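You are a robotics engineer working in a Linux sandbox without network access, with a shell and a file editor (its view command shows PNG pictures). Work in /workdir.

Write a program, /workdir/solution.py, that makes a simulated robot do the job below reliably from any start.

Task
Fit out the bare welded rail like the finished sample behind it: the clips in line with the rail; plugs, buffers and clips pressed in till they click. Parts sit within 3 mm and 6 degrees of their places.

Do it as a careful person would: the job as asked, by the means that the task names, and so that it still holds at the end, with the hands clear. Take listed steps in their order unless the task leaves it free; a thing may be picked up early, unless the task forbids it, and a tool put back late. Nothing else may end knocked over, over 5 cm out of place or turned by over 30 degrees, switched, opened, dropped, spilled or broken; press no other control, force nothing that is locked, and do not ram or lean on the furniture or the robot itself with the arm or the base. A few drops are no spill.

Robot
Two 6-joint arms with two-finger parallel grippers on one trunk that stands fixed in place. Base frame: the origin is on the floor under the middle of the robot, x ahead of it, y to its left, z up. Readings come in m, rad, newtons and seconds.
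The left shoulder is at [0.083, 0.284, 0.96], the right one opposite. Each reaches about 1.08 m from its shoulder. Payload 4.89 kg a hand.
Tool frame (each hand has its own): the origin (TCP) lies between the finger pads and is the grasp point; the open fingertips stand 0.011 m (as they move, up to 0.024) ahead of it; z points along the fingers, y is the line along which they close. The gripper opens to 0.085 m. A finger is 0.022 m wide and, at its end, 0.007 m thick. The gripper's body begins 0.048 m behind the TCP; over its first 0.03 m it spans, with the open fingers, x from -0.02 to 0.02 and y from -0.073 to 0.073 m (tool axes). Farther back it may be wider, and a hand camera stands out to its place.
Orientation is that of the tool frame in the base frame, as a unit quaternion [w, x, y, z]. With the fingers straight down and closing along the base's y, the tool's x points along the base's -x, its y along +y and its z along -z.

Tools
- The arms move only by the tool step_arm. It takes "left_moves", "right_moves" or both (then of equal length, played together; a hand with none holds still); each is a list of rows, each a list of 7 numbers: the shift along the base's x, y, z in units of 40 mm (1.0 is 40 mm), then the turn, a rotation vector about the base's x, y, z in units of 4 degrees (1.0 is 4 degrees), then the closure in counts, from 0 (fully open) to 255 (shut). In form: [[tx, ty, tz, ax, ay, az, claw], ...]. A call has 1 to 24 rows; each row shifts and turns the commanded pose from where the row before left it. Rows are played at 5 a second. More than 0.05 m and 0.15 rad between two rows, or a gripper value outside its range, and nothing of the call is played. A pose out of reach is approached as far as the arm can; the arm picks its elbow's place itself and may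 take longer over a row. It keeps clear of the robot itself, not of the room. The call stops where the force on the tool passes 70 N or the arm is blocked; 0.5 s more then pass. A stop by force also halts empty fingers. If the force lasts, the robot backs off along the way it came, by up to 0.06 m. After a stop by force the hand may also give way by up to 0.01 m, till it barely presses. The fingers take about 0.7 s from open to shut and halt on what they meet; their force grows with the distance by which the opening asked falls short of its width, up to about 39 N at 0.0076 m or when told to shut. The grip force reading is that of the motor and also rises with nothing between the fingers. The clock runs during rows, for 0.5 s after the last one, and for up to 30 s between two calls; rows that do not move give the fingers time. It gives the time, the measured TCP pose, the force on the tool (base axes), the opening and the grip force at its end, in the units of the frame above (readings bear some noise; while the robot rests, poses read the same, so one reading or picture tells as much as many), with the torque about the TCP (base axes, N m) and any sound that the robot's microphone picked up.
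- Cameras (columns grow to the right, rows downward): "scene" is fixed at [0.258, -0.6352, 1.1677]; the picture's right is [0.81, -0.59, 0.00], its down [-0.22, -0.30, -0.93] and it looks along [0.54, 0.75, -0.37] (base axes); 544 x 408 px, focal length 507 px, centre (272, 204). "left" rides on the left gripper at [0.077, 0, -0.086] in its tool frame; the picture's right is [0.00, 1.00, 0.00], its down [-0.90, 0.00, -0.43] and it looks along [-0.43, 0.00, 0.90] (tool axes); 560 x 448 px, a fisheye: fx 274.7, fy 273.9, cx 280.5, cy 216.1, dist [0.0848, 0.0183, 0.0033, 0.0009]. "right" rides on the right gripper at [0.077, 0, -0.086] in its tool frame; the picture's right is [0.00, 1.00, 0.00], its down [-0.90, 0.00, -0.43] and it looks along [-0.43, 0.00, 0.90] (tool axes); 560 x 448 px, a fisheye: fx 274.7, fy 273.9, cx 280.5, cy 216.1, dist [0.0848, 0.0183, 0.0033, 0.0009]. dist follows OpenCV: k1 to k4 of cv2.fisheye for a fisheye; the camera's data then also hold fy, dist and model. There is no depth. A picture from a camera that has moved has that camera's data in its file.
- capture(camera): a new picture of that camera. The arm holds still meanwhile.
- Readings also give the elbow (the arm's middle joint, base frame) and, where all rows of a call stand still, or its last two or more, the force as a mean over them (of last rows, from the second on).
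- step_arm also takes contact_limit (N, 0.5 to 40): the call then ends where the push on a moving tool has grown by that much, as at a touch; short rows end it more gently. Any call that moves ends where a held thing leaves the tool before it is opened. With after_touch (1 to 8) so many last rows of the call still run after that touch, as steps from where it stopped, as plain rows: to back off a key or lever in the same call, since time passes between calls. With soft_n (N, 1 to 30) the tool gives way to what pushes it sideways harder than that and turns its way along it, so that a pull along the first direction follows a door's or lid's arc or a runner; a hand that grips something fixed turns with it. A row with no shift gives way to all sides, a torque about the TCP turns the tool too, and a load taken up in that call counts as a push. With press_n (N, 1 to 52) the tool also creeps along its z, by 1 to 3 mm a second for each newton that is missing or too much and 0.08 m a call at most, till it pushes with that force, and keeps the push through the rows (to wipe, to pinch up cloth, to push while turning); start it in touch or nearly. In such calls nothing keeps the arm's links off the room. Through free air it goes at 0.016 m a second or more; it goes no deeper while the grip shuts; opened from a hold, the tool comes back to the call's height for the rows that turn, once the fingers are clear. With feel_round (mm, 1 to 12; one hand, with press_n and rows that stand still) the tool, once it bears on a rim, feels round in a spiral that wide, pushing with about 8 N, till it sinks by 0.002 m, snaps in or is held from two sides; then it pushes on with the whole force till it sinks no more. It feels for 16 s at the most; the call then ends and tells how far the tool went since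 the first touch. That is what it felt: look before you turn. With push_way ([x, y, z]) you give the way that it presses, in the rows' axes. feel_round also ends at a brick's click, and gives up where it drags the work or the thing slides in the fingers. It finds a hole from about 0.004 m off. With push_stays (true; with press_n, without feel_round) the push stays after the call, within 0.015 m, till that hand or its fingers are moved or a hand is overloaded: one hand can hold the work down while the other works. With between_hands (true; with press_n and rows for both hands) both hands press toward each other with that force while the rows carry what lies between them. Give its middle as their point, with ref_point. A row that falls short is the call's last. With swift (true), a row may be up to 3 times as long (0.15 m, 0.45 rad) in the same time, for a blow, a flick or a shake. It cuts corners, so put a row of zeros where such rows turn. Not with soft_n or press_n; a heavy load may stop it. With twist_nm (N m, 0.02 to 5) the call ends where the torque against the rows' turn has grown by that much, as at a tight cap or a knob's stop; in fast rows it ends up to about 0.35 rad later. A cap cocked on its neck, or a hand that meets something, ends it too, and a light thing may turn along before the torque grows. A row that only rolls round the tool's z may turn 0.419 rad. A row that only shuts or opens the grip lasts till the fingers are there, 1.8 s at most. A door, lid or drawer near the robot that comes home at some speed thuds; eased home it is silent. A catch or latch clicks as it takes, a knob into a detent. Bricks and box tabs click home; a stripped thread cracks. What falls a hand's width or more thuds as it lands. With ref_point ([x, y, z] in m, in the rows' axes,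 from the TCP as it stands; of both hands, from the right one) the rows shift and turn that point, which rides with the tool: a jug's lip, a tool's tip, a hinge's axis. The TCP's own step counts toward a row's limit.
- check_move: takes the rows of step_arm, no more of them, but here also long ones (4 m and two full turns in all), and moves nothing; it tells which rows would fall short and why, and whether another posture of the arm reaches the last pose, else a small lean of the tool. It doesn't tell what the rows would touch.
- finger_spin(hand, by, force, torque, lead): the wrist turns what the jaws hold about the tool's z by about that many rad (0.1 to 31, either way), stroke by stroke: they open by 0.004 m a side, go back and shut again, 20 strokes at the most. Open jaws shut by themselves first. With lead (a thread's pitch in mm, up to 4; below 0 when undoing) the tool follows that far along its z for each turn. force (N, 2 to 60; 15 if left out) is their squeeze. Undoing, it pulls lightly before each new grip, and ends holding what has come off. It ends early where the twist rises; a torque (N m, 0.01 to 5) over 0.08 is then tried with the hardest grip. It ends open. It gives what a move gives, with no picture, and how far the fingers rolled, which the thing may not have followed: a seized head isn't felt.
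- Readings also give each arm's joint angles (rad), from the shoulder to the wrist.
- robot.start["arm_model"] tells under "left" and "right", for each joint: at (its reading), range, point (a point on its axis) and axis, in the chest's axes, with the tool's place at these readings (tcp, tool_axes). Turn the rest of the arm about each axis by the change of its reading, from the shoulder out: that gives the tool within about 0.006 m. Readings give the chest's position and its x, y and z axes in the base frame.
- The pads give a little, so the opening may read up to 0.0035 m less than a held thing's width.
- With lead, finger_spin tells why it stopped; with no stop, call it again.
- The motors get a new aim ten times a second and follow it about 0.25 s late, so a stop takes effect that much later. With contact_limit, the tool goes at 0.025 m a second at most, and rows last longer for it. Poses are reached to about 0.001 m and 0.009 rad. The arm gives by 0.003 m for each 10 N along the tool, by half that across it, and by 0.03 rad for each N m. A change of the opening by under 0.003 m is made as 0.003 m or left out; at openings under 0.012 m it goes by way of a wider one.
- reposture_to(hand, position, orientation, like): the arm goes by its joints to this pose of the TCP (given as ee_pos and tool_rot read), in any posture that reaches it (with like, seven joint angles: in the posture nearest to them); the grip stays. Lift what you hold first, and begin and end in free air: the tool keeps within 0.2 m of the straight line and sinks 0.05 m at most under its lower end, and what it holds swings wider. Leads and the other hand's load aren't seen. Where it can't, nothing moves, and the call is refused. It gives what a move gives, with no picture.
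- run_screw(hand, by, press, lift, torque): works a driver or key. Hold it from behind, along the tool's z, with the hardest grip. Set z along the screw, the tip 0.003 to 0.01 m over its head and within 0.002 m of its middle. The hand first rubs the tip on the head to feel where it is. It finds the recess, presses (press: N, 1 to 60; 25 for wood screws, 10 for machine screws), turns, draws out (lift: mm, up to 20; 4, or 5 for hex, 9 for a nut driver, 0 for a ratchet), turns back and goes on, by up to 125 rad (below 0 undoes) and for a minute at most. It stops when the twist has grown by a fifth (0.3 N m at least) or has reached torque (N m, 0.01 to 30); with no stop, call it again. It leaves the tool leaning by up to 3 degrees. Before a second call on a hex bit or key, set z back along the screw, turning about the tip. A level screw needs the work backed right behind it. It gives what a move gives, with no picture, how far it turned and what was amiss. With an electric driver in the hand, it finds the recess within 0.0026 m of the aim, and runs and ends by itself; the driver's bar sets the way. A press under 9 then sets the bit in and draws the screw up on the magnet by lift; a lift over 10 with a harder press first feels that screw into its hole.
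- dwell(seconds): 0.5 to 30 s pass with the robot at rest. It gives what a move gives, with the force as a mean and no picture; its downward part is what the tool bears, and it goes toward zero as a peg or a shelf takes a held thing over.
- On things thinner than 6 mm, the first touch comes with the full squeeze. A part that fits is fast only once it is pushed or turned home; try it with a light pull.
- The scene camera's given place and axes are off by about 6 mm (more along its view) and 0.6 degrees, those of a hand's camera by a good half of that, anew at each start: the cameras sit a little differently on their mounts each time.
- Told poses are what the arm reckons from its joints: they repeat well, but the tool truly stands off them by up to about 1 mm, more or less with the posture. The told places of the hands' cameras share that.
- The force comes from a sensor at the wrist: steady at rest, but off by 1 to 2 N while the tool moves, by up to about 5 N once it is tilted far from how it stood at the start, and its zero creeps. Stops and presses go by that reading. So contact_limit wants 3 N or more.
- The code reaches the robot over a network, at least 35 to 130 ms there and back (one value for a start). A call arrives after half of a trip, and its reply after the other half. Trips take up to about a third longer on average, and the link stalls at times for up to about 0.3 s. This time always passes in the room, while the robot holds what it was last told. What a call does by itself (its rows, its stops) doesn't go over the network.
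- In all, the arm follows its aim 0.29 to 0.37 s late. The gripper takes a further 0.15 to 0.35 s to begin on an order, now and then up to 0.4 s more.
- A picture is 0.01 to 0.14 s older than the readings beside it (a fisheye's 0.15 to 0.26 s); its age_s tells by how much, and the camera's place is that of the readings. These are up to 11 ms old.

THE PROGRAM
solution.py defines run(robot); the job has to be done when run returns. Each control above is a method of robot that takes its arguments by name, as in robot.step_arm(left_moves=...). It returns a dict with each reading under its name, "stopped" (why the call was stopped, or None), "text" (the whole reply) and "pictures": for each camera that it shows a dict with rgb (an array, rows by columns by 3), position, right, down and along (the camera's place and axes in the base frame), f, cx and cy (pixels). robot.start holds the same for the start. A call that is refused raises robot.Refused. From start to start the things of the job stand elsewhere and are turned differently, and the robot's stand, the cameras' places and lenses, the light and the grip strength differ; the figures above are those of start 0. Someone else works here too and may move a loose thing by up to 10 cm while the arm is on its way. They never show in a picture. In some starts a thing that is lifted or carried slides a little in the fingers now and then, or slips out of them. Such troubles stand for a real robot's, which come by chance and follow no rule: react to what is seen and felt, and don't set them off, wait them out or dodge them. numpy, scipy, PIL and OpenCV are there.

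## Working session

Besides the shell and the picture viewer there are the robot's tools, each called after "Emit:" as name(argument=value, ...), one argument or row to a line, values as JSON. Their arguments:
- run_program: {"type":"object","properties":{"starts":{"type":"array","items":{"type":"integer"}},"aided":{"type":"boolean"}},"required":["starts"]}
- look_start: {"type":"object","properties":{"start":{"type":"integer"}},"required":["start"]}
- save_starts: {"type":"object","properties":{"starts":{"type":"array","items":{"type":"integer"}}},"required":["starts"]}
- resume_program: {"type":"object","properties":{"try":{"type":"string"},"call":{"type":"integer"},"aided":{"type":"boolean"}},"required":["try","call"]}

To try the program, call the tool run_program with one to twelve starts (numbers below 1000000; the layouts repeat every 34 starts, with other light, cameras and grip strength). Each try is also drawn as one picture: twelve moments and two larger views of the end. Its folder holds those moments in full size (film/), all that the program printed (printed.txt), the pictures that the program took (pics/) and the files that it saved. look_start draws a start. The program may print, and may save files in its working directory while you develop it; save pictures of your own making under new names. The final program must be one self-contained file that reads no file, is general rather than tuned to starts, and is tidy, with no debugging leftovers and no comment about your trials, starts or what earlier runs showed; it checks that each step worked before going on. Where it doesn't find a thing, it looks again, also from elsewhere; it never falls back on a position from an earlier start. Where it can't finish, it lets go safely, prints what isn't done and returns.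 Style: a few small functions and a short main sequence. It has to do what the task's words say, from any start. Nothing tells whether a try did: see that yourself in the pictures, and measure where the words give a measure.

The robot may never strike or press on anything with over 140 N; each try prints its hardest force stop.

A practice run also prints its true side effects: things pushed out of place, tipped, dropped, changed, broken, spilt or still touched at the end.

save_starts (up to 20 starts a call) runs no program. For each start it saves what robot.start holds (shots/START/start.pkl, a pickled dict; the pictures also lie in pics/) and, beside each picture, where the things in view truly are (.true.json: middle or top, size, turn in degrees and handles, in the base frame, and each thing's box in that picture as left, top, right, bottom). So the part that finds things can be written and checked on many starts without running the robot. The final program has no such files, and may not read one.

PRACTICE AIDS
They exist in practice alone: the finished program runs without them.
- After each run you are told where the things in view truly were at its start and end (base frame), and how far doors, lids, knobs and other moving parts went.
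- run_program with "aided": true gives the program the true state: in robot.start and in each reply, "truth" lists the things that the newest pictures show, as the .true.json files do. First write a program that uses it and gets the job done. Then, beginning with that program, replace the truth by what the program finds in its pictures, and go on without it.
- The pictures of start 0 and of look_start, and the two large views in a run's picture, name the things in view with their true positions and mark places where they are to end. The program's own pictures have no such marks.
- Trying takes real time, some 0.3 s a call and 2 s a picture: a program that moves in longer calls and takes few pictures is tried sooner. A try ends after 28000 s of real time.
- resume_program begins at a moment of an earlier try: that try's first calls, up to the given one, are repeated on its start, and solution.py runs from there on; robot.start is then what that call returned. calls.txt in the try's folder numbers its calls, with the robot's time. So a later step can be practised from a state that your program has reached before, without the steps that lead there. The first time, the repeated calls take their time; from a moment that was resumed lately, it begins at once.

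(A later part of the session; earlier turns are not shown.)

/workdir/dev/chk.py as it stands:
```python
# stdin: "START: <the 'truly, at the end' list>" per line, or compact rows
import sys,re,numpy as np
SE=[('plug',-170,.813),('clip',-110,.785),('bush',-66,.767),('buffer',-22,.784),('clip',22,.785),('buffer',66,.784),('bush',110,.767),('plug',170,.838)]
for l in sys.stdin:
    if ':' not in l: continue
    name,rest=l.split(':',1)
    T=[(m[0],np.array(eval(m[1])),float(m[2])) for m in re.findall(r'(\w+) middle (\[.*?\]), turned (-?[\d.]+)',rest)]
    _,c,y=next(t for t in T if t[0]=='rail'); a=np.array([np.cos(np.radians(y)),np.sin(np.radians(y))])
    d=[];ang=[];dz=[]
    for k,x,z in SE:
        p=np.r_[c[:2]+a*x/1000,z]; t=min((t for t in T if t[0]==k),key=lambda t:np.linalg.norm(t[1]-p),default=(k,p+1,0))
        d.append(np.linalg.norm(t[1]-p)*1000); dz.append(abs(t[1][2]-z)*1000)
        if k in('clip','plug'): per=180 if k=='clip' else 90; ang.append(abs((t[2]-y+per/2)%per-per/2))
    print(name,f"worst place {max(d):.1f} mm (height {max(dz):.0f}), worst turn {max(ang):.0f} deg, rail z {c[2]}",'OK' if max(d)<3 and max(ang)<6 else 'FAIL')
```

View /workdir/runs/029_start179/film.png

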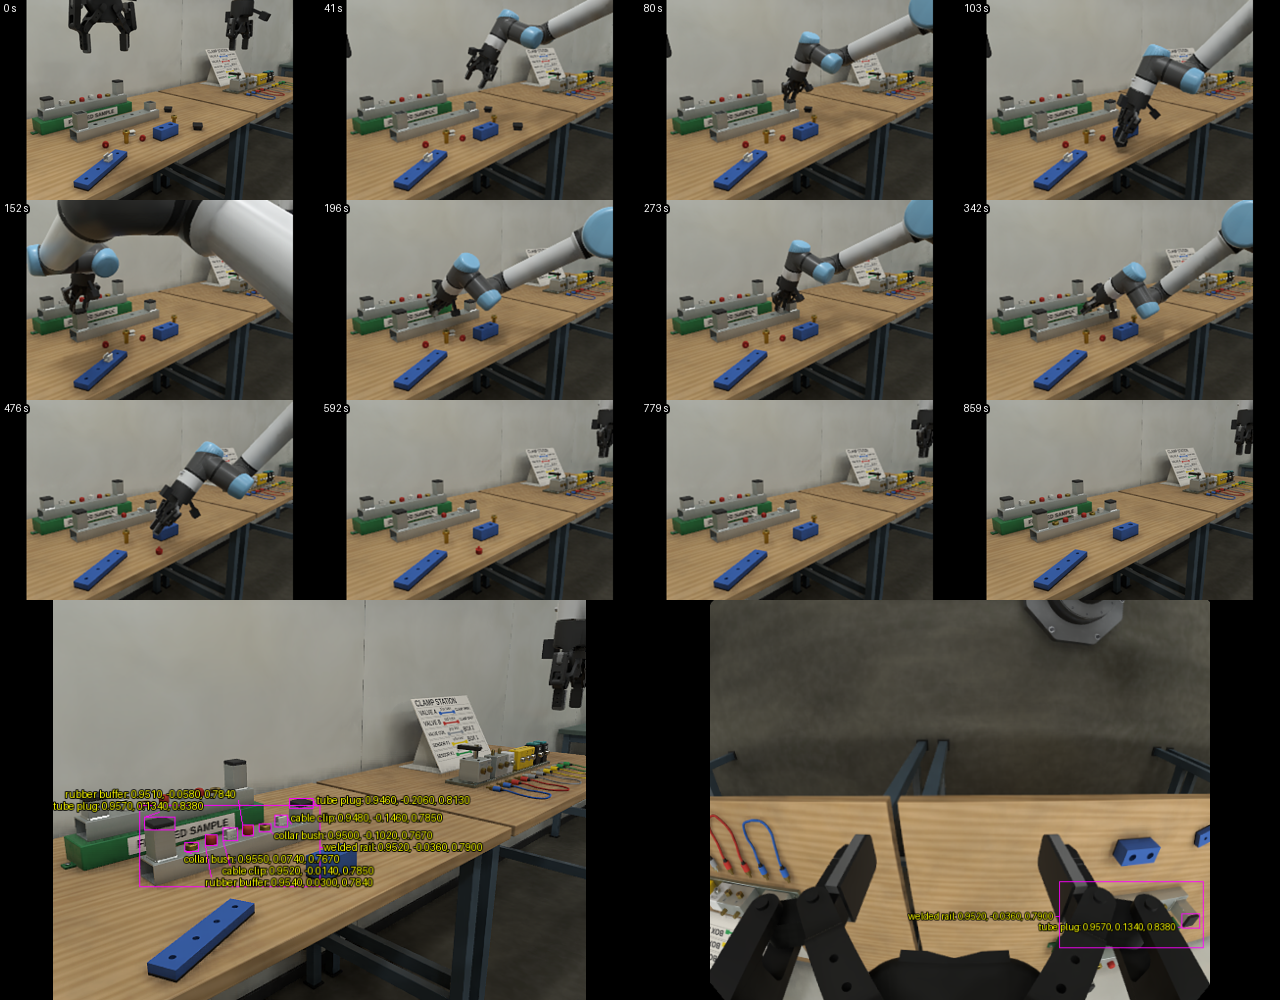

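Emit:
run_program(
  starts=[187,201,218,186,188,190,192,194,196,198,203,204],
  aided=false,
)

```text
start 187: the program ran to its end; ended at 502 s after 274 calls; force stops 0; side effects: none; picture: runs/030_start187/film.png
truly, at the start (base frame, m): welded rail middle [1.051, 0.066, 0.79], turned -113.0 degrees; collar bush middle [0.807, 0.126, 0.763], turned 162.0 degrees; collar bush middle [0.878, -0.314, 0.763], turned -173.0 degrees; tube plug middle [0.851, -0.017, 0.751], turned -161.0 degrees; rubber buffer middle [0.788, 0.242, 0.751], turned 114.0 degrees; cable clip middle [0.889, 0.172, 0.763], turned -79.0 degrees; tube plug middle [0.908, -0.235, 0.751], turned 91.0 degrees; rubber buffer middle [0.889, 0.049, 0.751], turned -76.0 degrees; cable clip middle [0.899, 0.123, 0.763], turned -79.0 degrees; clip block middle [0.884, 0.196, 0.749], turned -79.0 degrees; bush block middle [0.85, -0.15, 0.761], turned -90.0 degrees
truly, at the end (base frame, m): welded rail middle [1.05, 0.066, 0.79], turned -113.0 degrees; collar bush middle [1.076, 0.127, 0.767], turned 170.0 degrees; collar bush middle [1.007, -0.035, 0.767], turned -178.0 degrees; tube plug middle [0.984, -0.091, 0.838], turned 157.0 degrees; rubber buffer middle [1.025, 0.005, 0.784], turned 157.0 degrees; cable clip middle [1.042, 0.046, 0.785], turned -113.0 degrees; tube plug middle [1.116, 0.223, 0.813], turned 67.0 degrees; rubber buffer middle [1.059, 0.086, 0.784], turned -171.0 degrees; cable clip middle [1.093, 0.168, 0.785], turned -112.0 degrees
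The rail is fitted out like the sample.

start 201: the program ran to its end; ended at 548 s after 296 calls; force stops 0; side effects: none; picture: runs/030_start201/film.png
truly, at the start (base frame, m): welded rail middle [0.824, 0.006, 0.79], turned 177.0 degrees; collar bush middle [0.658, -0.211, 0.763], turned 143.0 degrees; collar bush middle [0.881, -0.175, 0.763], turned 138.0 degrees; tube plug middle [0.865, -0.088, 0.751], turned -171.0 degrees; rubber buffer middle [0.607, 0.258, 0.751], turned -50.0 degrees; cable clip middle [0.827, 0.169, 0.749], turned -21.0 degrees; tube plug middle [0.693, -0.311, 0.751], turned -5.0 degrees; rubber buffer middle [0.901, 0.139, 0.751], turned 21.0 degrees; cable clip middle [0.811, 0.103, 0.749], turned 115.0 degrees; bush block middle [0.7, -0.1, 0.761], turned -90.0 degrees; clip block middle [0.7, 0.2, 0.749], turned -90.0 degrees
truly, at the end (base frame, m): welded rail middle [0.82, 0.006, 0.79], turned 177.0 degrees; collar bush middle [0.71, 0.011, 0.767], turned 136.0 degrees; collar bush middle [0.886, 0.003, 0.767], turned 135.0 degrees; tube plug middle [0.99, -0.002, 0.813], turned 87.0 degrees; rubber buffer middle [0.754, 0.009, 0.784], turned 118.0 degrees; cable clip middle [0.798, 0.007, 0.785], turned -3.0 degrees; tube plug middle [0.65, 0.014, 0.838], turned -3.0 degrees; rubber buffer middle [0.842, 0.005, 0.784], turned -38.0 degrees; cable clip middle [0.93, 0.001, 0.785], turned 178.0 degrees
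Trouble: missed the buffer
The rail is fitted out like the sample.

start 218: the program ran to its end; ended at 589 s after 337 calls; force stops 0; side effects: none; picture: runs/030_start218/film.png
truly, at the start (base frame, m): welded rail middle [0.939, -0.022, 0.79], turned -95.0 degrees; collar bush middle [0.857, -0.008, 0.763], turned 129.0 degrees; collar bush middle [0.824, -0.293, 0.763], turned -135.0 degrees; tube plug middle [0.839, -0.182, 0.751], turned -134.0 degrees; rubber buffer middle [0.786, 0.283, 0.751], turned 11.0 degrees; cable clip middle [0.755, 0.1, 0.763], turned -91.0 degrees; tube plug middle [0.77, -0.416, 0.751], turned 65.0 degrees; rubber buffer middle [0.788, 0.032, 0.754], turned 18.0 degrees; cable clip middle [0.858, -0.112, 0.749], turned 59.0 degrees; bush block middle [0.75, -0.15, 0.761], turned -90.0 degrees; clip block middle [0.755, 0.125, 0.749], turned -91.0 degrees
truly, at the end (base frame, m): welded rail middle [0.937, -0.023, 0.79], turned -95.0 degrees; collar bush middle [0.943, 0.042, 0.767], turned 80.0 degrees; collar bush middle [0.929, -0.133, 0.767], turned 176.0 degrees; tube plug middle [0.923, -0.193, 0.838], turned 175.0 degrees; rubber buffer middle [0.939, -0.001, 0.784], turned 119.0 degrees; cable clip middle [0.936, -0.045, 0.785], turned -95.0 degrees; tube plug middle [0.951, 0.146, 0.813], turned 85.0 degrees; rubber buffer middle [0.932, -0.089, 0.784], turned 157.0 degrees; cable clip middle [0.946, 0.086, 0.785], turned 85.0 degrees
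Trouble: missed the buffer
The rail is fitted out like the sample.

start 186: the program ran to its end; ended at 436 s after 233 calls; force stops 0; side effects: none; picture: runs/030_start186/film.png
truly, at the start (base frame, m): welded rail middle [0.881, 0.057, 0.79], turned 77.0 degrees; collar bush middle [0.689, -0.286, 0.763], turned 17.0 degrees; collar bush middle [0.631, -0.231, 0.763], turned 177.0 degrees; tube plug middle [0.76, -0.347, 0.751], turned 20.0 degrees; rubber buffer middle [0.755, 0.342, 0.751], turned 23.0 degrees; cable clip middle [0.654, 0.116, 0.763], turned -76.0 degrees; tube plug middle [0.786, -0.233, 0.751], turned -50.0 degrees; rubber buffer middle [0.803, 0.359, 0.751], turned 165.0 degrees; cable clip middle [0.666, 0.068, 0.763], turned -76.0 degrees; bush block middle [0.7, -0.1, 0.761], turned -90.0 degrees; clip block middle [0.648, 0.141, 0.749], turned -76.0 degrees
truly, at the end (base frame, m): welded rail middle [0.878, 0.057, 0.79], turned 77.0 degrees; collar bush middle [0.864, -0.007, 0.767], turned 63.0 degrees; collar bush middle [0.902, 0.165, 0.767], turned -121.0 degrees; tube plug middle [0.841, -0.109, 0.813], turned -13.0 degrees; rubber buffer middle [0.873, 0.036, 0.784], turned -178.0 degrees; cable clip middle [0.882, 0.079, 0.785], turned -103.0 degrees; tube plug middle [0.915, 0.223, 0.838], turned -13.0 degrees; rubber buffer middle [0.892, 0.122, 0.784], turned 153.0 degrees; cable clip middle [0.854, -0.05, 0.785], turned -103.0 degrees
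The rail is fitted out like the sample.

start 188: the program ran to its end; ended at 762 s after 444 calls; force stops 0; side effects: none; picture: runs/030_start188/film.png
truly, at the start (base frame, m): welded rail middle [0.896, 0.161, 0.79], turned 104.0 degrees; collar bush middle [0.781, 0.078, 0.763], turned -146.0 degrees; collar bush middle [0.904, -0.214, 0.763], turned 117.0 degrees; tube plug middle [0.738, -0.193, 0.751], turned 55.0 degrees; rubber buffer middle [0.679, 0.108, 0.751], turned -45.0 degrees; cable clip middle [0.707, 0.267, 0.763], turned -80.0 degrees; tube plug middle [0.744, -0.128, 0.751], turned 0.0 degrees; rubber buffer middle [0.729, 0.133, 0.751], turned -128.0 degrees; cable clip middle [0.716, 0.218, 0.763], turned -80.0 degrees; clip block middle [0.702, 0.291, 0.749], turned -80.0 degrees; bush block middle [0.7, 0.0, 0.761], turned -90.0 degrees
truly, at the end (base frame, m): welded rail middle [0.894, 0.162, 0.79], turned 104.0 degrees; collar bush middle [0.868, 0.269, 0.767], turned 154.0 degrees; collar bush middle [0.91, 0.098, 0.767], turned -163.0 degrees; tube plug middle [0.854, 0.327, 0.838], turned 103.0 degrees; rubber buffer middle [0.879, 0.226, 0.784], turned 147.0 degrees; cable clip middle [0.889, 0.183, 0.785], turned -76.0 degrees; tube plug middle [0.934, -0.003, 0.813], turned 13.0 degrees; rubber buffer middle [0.899, 0.141, 0.784], turned -116.0 degrees; cable clip middle [0.92, 0.055, 0.785], turned -76.0 degrees; clip block middle [0.702, 0.291, 0.749], turned -80.0 degrees
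Trouble: the plug does not go into its hole
The rail is fitted out like the sample.

start 190: the program ran to its end; ended at 496 s after 264 calls; force stops 0; side effects: none; picture: runs/030_start190/film.png
truly, at the start (base frame, m): welded rail middle [0.856, -0.048, 0.79], turned 90.0 degrees; collar bush middle [0.695, 0.08, 0.763], turned 33.0 degrees; collar bush middle [0.639, -0.238, 0.763], turned 99.0 degrees; tube plug middle [0.628, -0.369, 0.751], turned -90.0 degrees; rubber buffer middle [0.631, 0.213, 0.751], turned 32.0 degrees; cable clip middle [0.734, 0.194, 0.763], turned -106.0 degrees; tube plug middle [0.691, -0.051, 0.751], turned 157.0 degrees; rubber buffer middle [0.767, -0.025, 0.751], turned 159.0 degrees; cable clip middle [0.663, 0.025, 0.749], turned 29.0 degrees; clip block middle [0.741, 0.219, 0.749], turned -106.0 degrees; bush block middle [0.7, -0.15, 0.761], turned -90.0 degrees
truly, at the end (base frame, m): welded rail middle [0.853, -0.05, 0.79], turned 89.0 degrees; collar bush middle [0.854, 0.06, 0.767], turned 29.0 degrees; collar bush middle [0.853, -0.116, 0.767], turned 146.0 degrees; tube plug middle [0.851, -0.22, 0.813], turned -90.0 degrees; rubber buffer middle [0.853, -0.072, 0.784], turned -166.0 degrees; cable clip middle [0.853, -0.028, 0.785], turned -90.0 degrees; tube plug middle [0.854, 0.12, 0.838], turned 179.0 degrees; rubber buffer middle [0.853, 0.016, 0.784], turned 157.0 degrees; cable clip middle [0.852, -0.16, 0.785], turned 91.0 degrees
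Trouble: missed the buffer
The rail is fitted out like the sample.

start 192: the program ran to its end; ended at 497 s after 254 calls; force stops 0; side effects: none; picture: runs/030_start192/film.png
truly, at the start (base frame, m): welded rail middle [0.855, 0.061, 0.79], turned 96.0 degrees; collar bush middle [1.024, 0.006, 0.763], turned -62.0 degrees; collar bush middle [0.676, -0.064, 0.763], turned 31.0 degrees; tube plug middle [0.713, -0.179, 0.751], turned 161.0 degrees; rubber buffer middle [0.749, 0.415, 0.751], turned 67.0 degrees; cable clip middle [0.75, 0.225, 0.763], turned -90.0 degrees; tube plug middle [0.755, -0.336, 0.751], turned 177.0 degrees; rubber buffer middle [0.914, 0.361, 0.751], turned 175.0 degrees; cable clip middle [0.75, 0.175, 0.763], turned -90.0 degrees; bush block middle [0.75, -0.05, 0.761], turned -90.0 degrees; clip block middle [0.75, 0.25, 0.749], turned -90.0 degrees
truly, at the end (base frame, m): welded rail middle [0.852, 0.061, 0.79], turned 96.0 degrees; collar bush middle [0.858, -0.005, 0.767], turned -10.0 degrees; collar bush middle [0.84, 0.17, 0.767], turned -21.0 degrees; tube plug middle [0.834, 0.23, 0.838], turned -174.0 degrees; rubber buffer middle [0.845, 0.126, 0.784], turned 172.0 degrees; cable clip middle [0.849, 0.082, 0.785], turned -84.0 degrees; tube plug middle [0.869, -0.109, 0.813], turned -174.0 degrees; rubber buffer middle [0.854, 0.039, 0.784], turned -121.0 degrees; cable clip middle [0.863, -0.049, 0.785], turned -85.0 degrees
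Trouble: missed the plug
The rail is fitted out like the sample.

start 194: the program ran to its end; ended at 475 s after 250 calls; force stops 0; side effects: none; picture: runs/030_start194/film.png
truly, at the start (base frame, m): welded rail middle [0.862, -0.033, 0.79], turned -84.0 degrees; collar bush middle [0.638, -0.014, 0.763], turned 43.0 degrees; collar bush middle [0.62, -0.148, 0.763], turned 95.0 degrees; tube plug middle [0.741, 0.013, 0.751], turned -101.0 degrees; rubber buffer middle [0.8, 0.248, 0.751], turned 151.0 degrees; cable clip middle [0.7, 0.125, 0.763], turned -90.0 degrees; tube plug middle [0.743, -0.298, 0.751], turned -15.0 degrees; rubber buffer middle [0.78, 0.179, 0.751], turned -82.0 degrees; cable clip middle [0.758, -0.1, 0.749], turned 173.0 degrees; clip block middle [0.7, 0.15, 0.749], turned -90.0 degrees; bush block middle [0.7, -0.15, 0.761], turned -90.0 degrees
truly, at the end (base frame, m): welded rail middle [0.86, -0.034, 0.79], turned -84.0 degrees; collar bush middle [0.853, 0.032, 0.767], turned 18.0 degrees; collar bush middle [0.871, -0.144, 0.767], turned 28.0 degrees; tube plug middle [0.843, 0.135, 0.813], turned -84.0 degrees; rubber buffer middle [0.857, -0.012, 0.784], turned 125.0 degrees; cable clip middle [0.862, -0.056, 0.785], turned -85.0 degrees; tube plug middle [0.876, -0.203, 0.838], turned 6.0 degrees; rubber buffer middle [0.866, -0.099, 0.784], turned 151.0 degrees; cable clip middle [0.849, 0.076, 0.785], turned 96.0 degrees
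The rail is fitted out like the sample.

start 196: the program ran to its end; ended at 614 s after 304 calls; force stops 0; side effects: none; picture: runs/030_start196/film.png
truly, at the start (base frame, m): welded rail middle [0.943, 0.122, 0.79], turned -97.0 degrees; collar bush middle [0.801, -0.048, 0.763], turned -121.0 degrees; collar bush middle [0.849, -0.194, 0.763], turned -168.0 degrees; tube plug middle [0.828, 0.071, 0.751], turned -158.0 degrees; rubber buffer middle [0.702, 0.356, 0.751], turned -51.0 degrees; cable clip middle [0.761, 0.29, 0.763], turned -90.0 degrees; tube plug middle [0.752, -0.13, 0.751], turned -40.0 degrees; rubber buffer middle [0.846, 0.266, 0.751], turned -87.0 degrees; cable clip middle [0.711, 0.132, 0.749], turned -133.0 degrees; clip block middle [0.761, 0.315, 0.749], turned -90.0 degrees; bush block middle [0.75, 0.0, 0.761], turned -90.0 degrees
truly, at the end (base frame, m): welded rail middle [0.943, 0.123, 0.79], turned -96.0 degrees; collar bush middle [0.95, 0.188, 0.767], turned -145.0 degrees; collar bush middle [0.931, 0.013, 0.767], turned 171.0 degrees; tube plug middle [0.924, -0.046, 0.838], turned 174.0 degrees; rubber buffer middle [0.935, 0.057, 0.784], turned -142.0 degrees; cable clip middle [0.94, 0.101, 0.785], turned -97.0 degrees; tube plug middle [0.961, 0.292, 0.813], turned -6.0 degrees; rubber buffer middle [0.945, 0.145, 0.784], turned 128.0 degrees; cable clip middle [0.955, 0.232, 0.785], turned 84.0 degrees; clip block middle [0.761, 0.315, 0.749], turned -90.0 degrees
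Trouble: missed the bush
The rail is fitted out like the sample.

start 198: the program ran to its end; ended at 548 s after 283 calls; force stops 0; side effects: none; picture: runs/030_start198/film.png
truly, at the start (base frame, m): welded rail middle [0.88, -0.019, 0.79], turned -62.0 degrees; collar bush middle [0.742, -0.377, 0.763], turned -79.0 degrees; collar bush middle [0.688, -0.026, 0.763], turned 161.0 degrees; tube plug middle [0.619, -0.032, 0.751], turned -162.0 degrees; rubber buffer middle [0.607, 0.167, 0.751], turned -46.0 degrees; cable clip middle [0.703, 0.127, 0.763], turned -84.0 degrees; tube plug middle [0.769, -0.27, 0.751], turned -152.0 degrees; rubber buffer middle [0.727, 0.359, 0.751], turned 177.0 degrees; cable clip middle [0.704, 0.026, 0.749], turned 61.0 degrees; bush block middle [0.7, -0.15, 0.761], turned -90.0 degrees; clip block middle [0.701, 0.152, 0.749], turned -84.0 degrees
truly, at the end (base frame, m): welded rail middle [0.876, -0.02, 0.79], turned -62.0 degrees; collar bush middle [0.927, -0.117, 0.767], turned -91.0 degrees; collar bush middle [0.845, 0.038, 0.767], turned 163.0 degrees; tube plug middle [0.797, 0.131, 0.813], turned -152.0 degrees; rubber buffer middle [0.866, 0.0, 0.784], turned 166.0 degrees; cable clip middle [0.886, -0.039, 0.785], turned -63.0 degrees; tube plug middle [0.955, -0.17, 0.838], turned -152.0 degrees; rubber buffer middle [0.907, -0.078, 0.784], turned -152.0 degrees; cable clip middle [0.825, 0.078, 0.785], turned 118.0 degrees
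Trouble: the left arm did not arrive: stopped in row 5 (left hand): the held thing left the tool; the commanded pose is now the measured one
The rail is fitted out like the sample.

start 203: the program ran to its end; ended at 553 s after 295 calls; force stops 0; side effects: none; picture: runs/030_start203/film.png
truly, at the start (base frame, m): welded rail middle [0.908, -0.047, 0.79], turned -91.0 degrees; collar bush middle [0.678, -0.418, 0.763], turned 33.0 degrees; collar bush middle [0.823, -0.088, 0.763], turned 92.0 degrees; tube plug middle [0.812, -0.432, 0.751], turned 127.0 degrees; rubber buffer middle [0.82, 0.091, 0.751], turned 89.0 degrees; cable clip middle [0.723, 0.058, 0.763], turned -99.0 degrees; tube plug middle [0.748, -0.352, 0.751], turned -107.0 degrees; rubber buffer middle [0.849, 0.202, 0.751], turned -77.0 degrees; cable clip middle [0.804, 0.028, 0.749], turned 127.0 degrees; clip block middle [0.727, 0.083, 0.749], turned -99.0 degrees; bush block middle [0.75, -0.2, 0.761], turned -90.0 degrees
truly, at the end (base frame, m): welded rail middle [0.907, -0.047, 0.79], turned -91.0 degrees; collar bush middle [0.909, 0.02, 0.767], turned 112.0 degrees; collar bush middle [0.904, -0.156, 0.767], turned 30.0 degrees; tube plug middle [0.911, 0.123, 0.813], turned 88.0 degrees; rubber buffer middle [0.905, -0.113, 0.784], turned -167.0 degrees; cable clip middle [0.906, -0.069, 0.785], turned -92.0 degrees; tube plug middle [0.903, -0.217, 0.838], turned -91.0 degrees; rubber buffer middle [0.907, -0.025, 0.784], turned -38.0 degrees; cable clip middle [0.91, 0.063, 0.785], turned 89.0 degrees
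Trouble: the left arm did not arrive: stopped in row 14 (left hand): the held thing left the tool; the commanded pose is now the measured one
The rail is fitted out like the sample.

start 204: the program ran to its end; ended at 935 s after 521 calls; force stops 0; side effects: none; picture: runs/030_start204/film.png
truly, at the start (base frame, m): welded rail middle [0.93, 0.092, 0.79], turned 101.0 degrees; collar bush middle [0.882, -0.151, 0.763], turned -55.0 degrees; collar bush middle [0.723, 0.162, 0.763], turned -54.0 degrees; tube plug middle [0.721, -0.323, 0.751], turned -160.0 degrees; rubber buffer middle [0.772, 0.039, 0.751], turned -125.0 degrees; cable clip middle [0.786, 0.285, 0.763], turned -66.0 degrees; tube plug middle [0.757, -0.192, 0.751], turned 114.0 degrees; rubber buffer middle [0.753, 0.116, 0.751], turned 93.0 degrees; cable clip middle [0.806, 0.239, 0.763], turned -66.0 degrees; bush block middle [0.75, -0.05, 0.761], turned -90.0 degrees; clip block middle [0.776, 0.308, 0.749], turned -66.0 degrees
truly, at the end (base frame, m): welded rail middle [0.932, 0.089, 0.79], turned 100.0 degrees; collar bush middle [0.944, 0.023, 0.767], turned -67.0 degrees; collar bush middle [0.912, 0.198, 0.767], turned 11.0 degrees; tube plug middle [0.901, 0.256, 0.838], turned -170.0 degrees; rubber buffer middle [0.936, 0.067, 0.784], turned -135.0 degrees; cable clip middle [0.928, 0.111, 0.785], turned -79.0 degrees; tube plug middle [0.962, -0.078, 0.813], turned 100.0 degrees; rubber buffer middle [0.92, 0.154, 0.784], turned 142.0 degrees; cable clip middle [0.952, -0.019, 0.785], turned -80.0 degrees
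Trouble: the plug does not go into its hole
Trouble: the left arm did not arrive: stopped in row 23 (left hand): the held thing left the tool; the commanded pose is now the measured one
The rail is fitted out like the sample.
```

```bash
cd /workdir; python3 dev/chk.py <<'E'
187: welded rail middle [1.05, 0.066, 0.79], turned -113.0 degrees; collar bush middle [1.076, 0.127, 0.767], turned 170.0 degrees; collar bush middle [1.007, -0.035, 0.767], turned -178.0 degrees; tube plug middle [0.984, -0.091, 0.838], turned 157.0 degrees; rubber buffer middle [1.025, 0.005, 0.784], turned 157.0 degrees; cable clip middle [1.042, 0.046, 0.785], turned -113.0 degrees; tube plug middle [1.116, 0.223, 0.813], turned 67.0 degrees; rubber buffer middle [1.059, 0.086, 0.784], turned -171.0 degrees; cable clip middle [1.093, 0.168, 0.785], turned -112.0 degrees
201: welded rail middle [0.82, 0.006, 0.79], turned 177.0 degrees; collar bush middle [0.71, 0.011, 0.767], turned 136.0 degrees; collar bush middle [0.886, 0.003, 0.767], turned 135.0 degrees; tube plug middle [0.99, -0.002, 0.813], turned 87.0 degrees; rubber buffer middle [0.754, 0.009, 0.784], turned 118.0 degrees; cable clip middle [0.798, 0.007, 0.785], turned -3.0 degrees; tube plug middle [0.65, 0.014, 0.838], turned -3.0 degrees; rubber buffer middle [0.842, 0.005, 0.784], turned -38.0 degrees; cable clip middle [0.93, 0.001, 0.785], turned 178.0 degrees
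218: welded rail middle [0.937, -0.023, 0.79], turned -95.0 degrees; collar bush middle [0.943, 0.042, 0.767], turned 80.0 degrees; collar bush middle [0.929, -0.133, 0.767], turned 176.0 degrees; tube plug middle [0.923, -0.193, 0.838], turned 175.0 degrees; rubber buffer middle [0.939, -0.001, 0.784], turned 119.0 degrees; cable clip middle [0.936, -0.045, 0.785], turned -95.0 degrees; tube plug middle [0.951, 0.146, 0.813], turned 85.0 degrees; rubber buffer middle [0.932, -0.089, 0.784], turned 157.0 degrees; cable clip middle [0.946, 0.086, 0.785], turned 85.0 degrees
186: welded rail middle [0.878, 0.057, 0.79], turned 77.0 degrees; collar bush middle [0.864, -0.007, 0.767], turned 63.0 degrees; collar bush middle [0.902, 0.165, 0.767], turned -121.0 degrees; tube plug middle [0.841, -0.109, 0.813], turned -13.0 degrees; rubber buffer middle [0.873, 0.036, 0.784], turned -178.0 degrees; cable clip middle [0.882, 0.079, 0.785], turned -103.0 degrees; tube plug middle [0.915, 0.223, 0.838], turned -13.0 degrees; rubber buffer middle [0.892, 0.122, 0.784], turned 153.0 degrees; cable clip middle [0.854, -0.05, 0.785], turned -103.0 degrees
188: welded rail middle [0.894, 0.162, 0.79], turned 104.0 degrees; collar bush middle [0.868, 0.269, 0.767], turned 154.0 degrees; collar bush middle [0.91, 0.098, 0.767], turned -163.0 degrees; tube plug middle [0.854, 0.327, 0.838], turned 103.0 degrees; rubber buffer middle [0.879, 0.226, 0.784], turned 147.0 degrees; cable clip middle [0.889, 0.183, 0.785], turned -76.0 degrees; tube plug middle [0.934, -0.003, 0.813], turned 13.0 degrees; rubber buffer middle [0.899, 0.141, 0.784], turned -116.0 degrees; cable clip middle [0.92, 0.055, 0.785], turned -76.0 degrees
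190: welded rail middle [0.853, -0.05, 0.79], turned 89.0 degrees; collar bush middle [0.854, 0.06, 0.767], turned 29.0 degrees; collar bush middle [0.853, -0.116, 0.767], turned 146.0 degrees; tube plug middle [0.851, -0.22, 0.813], turned -90.0 degrees; rubber buffer middle [0.853, -0.072, 0.784], turned -166.0 degrees; cable clip middle [0.853, -0.028, 0.785], turned -90.0 degrees; tube plug middle [0.854, 0.12, 0.838], turned 179.0 degrees; rubber buffer middle [0.853, 0.016, 0.784], turned 157.0 degrees; cable clip middle [0.852, -0.16, 0.785], turned 91.0 degrees
192: welded rail middle [0.852, 0.061, 0.79], turned 96.0 degrees; collar bush middle [0.858, -0.005, 0.767], turned -10.0 degrees; collar bush middle [0.84, 0.17, 0.767], turned -21.0 degrees; tube plug middle [0.834, 0.23, 0.838], turned -174.0 degrees; rubber buffer middle [0.845, 0.126, 0.784], turned 172.0 degrees; cable clip middle [0.849, 0.082, 0.785], turned -84.0 degrees; tube plug middle [0.869, -0.109, 0.813], turned -174.0 degrees; rubber buffer middle [0.854, 0.039, 0.784], turned -121.0 degrees; cable clip middle [0.863, -0.049, 0.785], turned -85.0 degrees
194: welded rail middle [0.86, -0.034, 0.79], turned -84.0 degrees; collar bush middle [0.853, 0.032, 0.767], turned 18.0 degrees; collar bush middle [0.871, -0.144, 0.767], turned 28.0 degrees; tube plug middle [0.843, 0.135, 0.813], turned -84.0 degrees; rubber buffer middle [0.857, -0.012, 0.784], turned 125.0 degrees; cable clip middle [0.862, -0.056, 0.785], turned -85.0 degrees; tube plug middle [0.876, -0.203, 0.838], turned 6.0 degrees; rubber buffer middle [0.866, -0.099, 0.784], turned 151.0 degrees; cable clip middle [0.849, 0.076, 0.785], turned 96.0 degrees
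196: welded rail middle [0.943, 0.123, 0.79], turned -96.0 degrees; collar bush middle [0.95, 0.188, 0.767], turned -145.0 degrees; collar bush middle [0.931, 0.013, 0.767], turned 171.0 degrees; tube plug middle [0.924, -0.046, 0.838], turned 174.0 degrees; rubber buffer middle [0.935, 0.057, 0.784], turned -142.0 degrees; cable clip middle [0.94, 0.101, 0.785], turned -97.0 degrees; tube plug middle [0.961, 0.292, 0.813], turned -6.0 degrees; rubber buffer middle [0.945, 0.145, 0.784], turned 128.0 degrees; cable clip middle [0.955, 0.232, 0.785], turned 84.0 degrees
198: welded rail middle [0.876, -0.02, 0.79], turned -62.0 degrees; collar bush middle [0.927, -0.117, 0.767], turned -91.0 degrees; collar bush middle [0.845, 0.038, 0.767], turned 163.0 degrees; tube plug middle [0.797, 0.131, 0.813], turned -152.0 degrees; rubber buffer middle [0.866, 0.0, 0.784], turned 166.0 degrees; cable clip middle [0.886, -0.039, 0.785], turned -63.0 degrees; tube plug middle [0.955, -0.17, 0.838], turned -152.0 degrees; rubber buffer middle [0.907, -0.078, 0.784], turned -152.0 degrees; cable clip middle [0.825, 0.078, 0.785], turned 118.0 degrees
203: welded rail middle [0.907, -0.047, 0.79], turned -91.0 degrees; collar bush middle [0.909, 0.02, 0.767], turned 112.0 degrees; collar bush middle [0.904, -0.156, 0.767], turned 30.0 degrees; tube plug middle [0.911, 0.123, 0.813], turned 88.0 degrees; rubber buffer middle [0.905, -0.113, 0.784], turned -167.0 degrees; cable clip middle [0.906, -0.069, 0.785], turned -92.0 degrees; tube plug middle [0.903, -0.217, 0.838], turned -91.0 degrees; rubber buffer middle [0.907, -0.025, 0.784], turned -38.0 degrees; cable clip middle [0.91, 0.063, 0.785], turned 89.0 degrees
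204: welded rail middle [0.932, 0.089, 0.79], turned 100.0 degrees; collar bush middle [0.944, 0.023, 0.767], turned -67.0 degrees; collar bush middle [0.912, 0.198, 0.767], turned 11.0 degrees; tube plug middle [0.901, 0.256, 0.838], turned -170.0 degrees; rubber buffer middle [0.936, 0.067, 0.784], turned -135.0 degrees; cable clip middle [0.928, 0.111, 0.785], turned -79.0 degrees; tube plug middle [0.962, -0.078, 0.813], turned 100.0 degrees; rubber buffer middle [0.92, 0.154, 0.784], turned 142.0 degrees; cable clip middle [0.952, -0.019, 0.785], turned -80.0 degrees
E
cmp solution.py runs/030_start204/solution.py && echo "solution.py is the tried build"; cat runs/029_*/printed.txt runs/030_*/printed.txt | cut -c1-60 | sed -E 's/(left|right) arm did not arrive.*/arm: slip/' | sort | uniq -c
```

```text
187 worst place 0.8 mm (height 0), worst turn 1 deg, rail z 0.79 OK
201 worst place 0.9 mm (height 0), worst turn 1 deg, rail z 0.79 OK
218 worst place 1.6 mm (height 0), worst turn 0 deg, rail z 0.79 OK
186 worst place 1.3 mm (height 0), worst turn 0 deg, rail z 0.79 OK
188 worst place 1.1 mm (height 0), worst turn 1 deg, rail z 0.79 OK
190 worst place 2.0 mm (height 0), worst turn 2 deg, rail z 0.79 OK
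192 worst place 1.2 mm (height 0), worst turn 1 deg, rail z 0.79 OK
194 worst place 1.8 mm (height 0), worst turn 1 deg, rail z 0.79 OK
196 worst place 1.2 mm (height 0), worst turn 1 deg, rail z 0.79 OK
198 worst place 1.2 mm (height 0), worst turn 1 deg, rail z 0.79 OK
203 worst place 1.5 mm (height 0), worst turn 1 deg, rail z 0.79 OK
204 worst place 1.5 mm (height 0), worst turn 1 deg, rail z 0.79 OK
solution.py is the tried build
     24 The rail is fitted out like the sample.
      3 Trouble: missed the buffer
      3 Trouble: missed the bush
      2 Trouble: missed the plug
      5 Trouble: the arm: slip
      1 Trouble: the buffer does not go into its hole
      1 Trouble: the buffer is no longer where it was
      2 Trouble: the plug does not go into its hole
```

View /workdir/runs/030_start204/film.png

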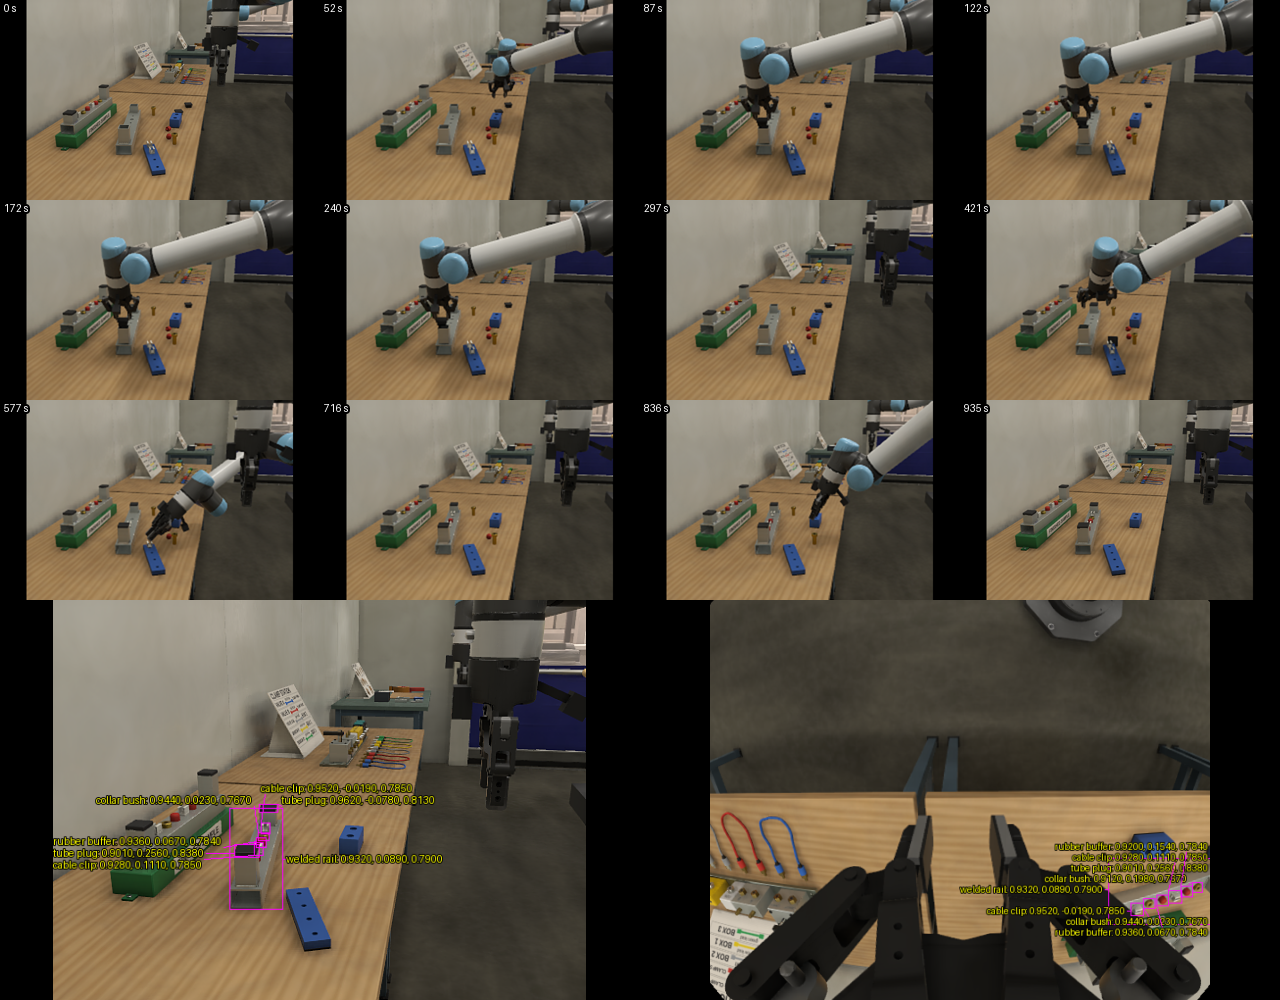

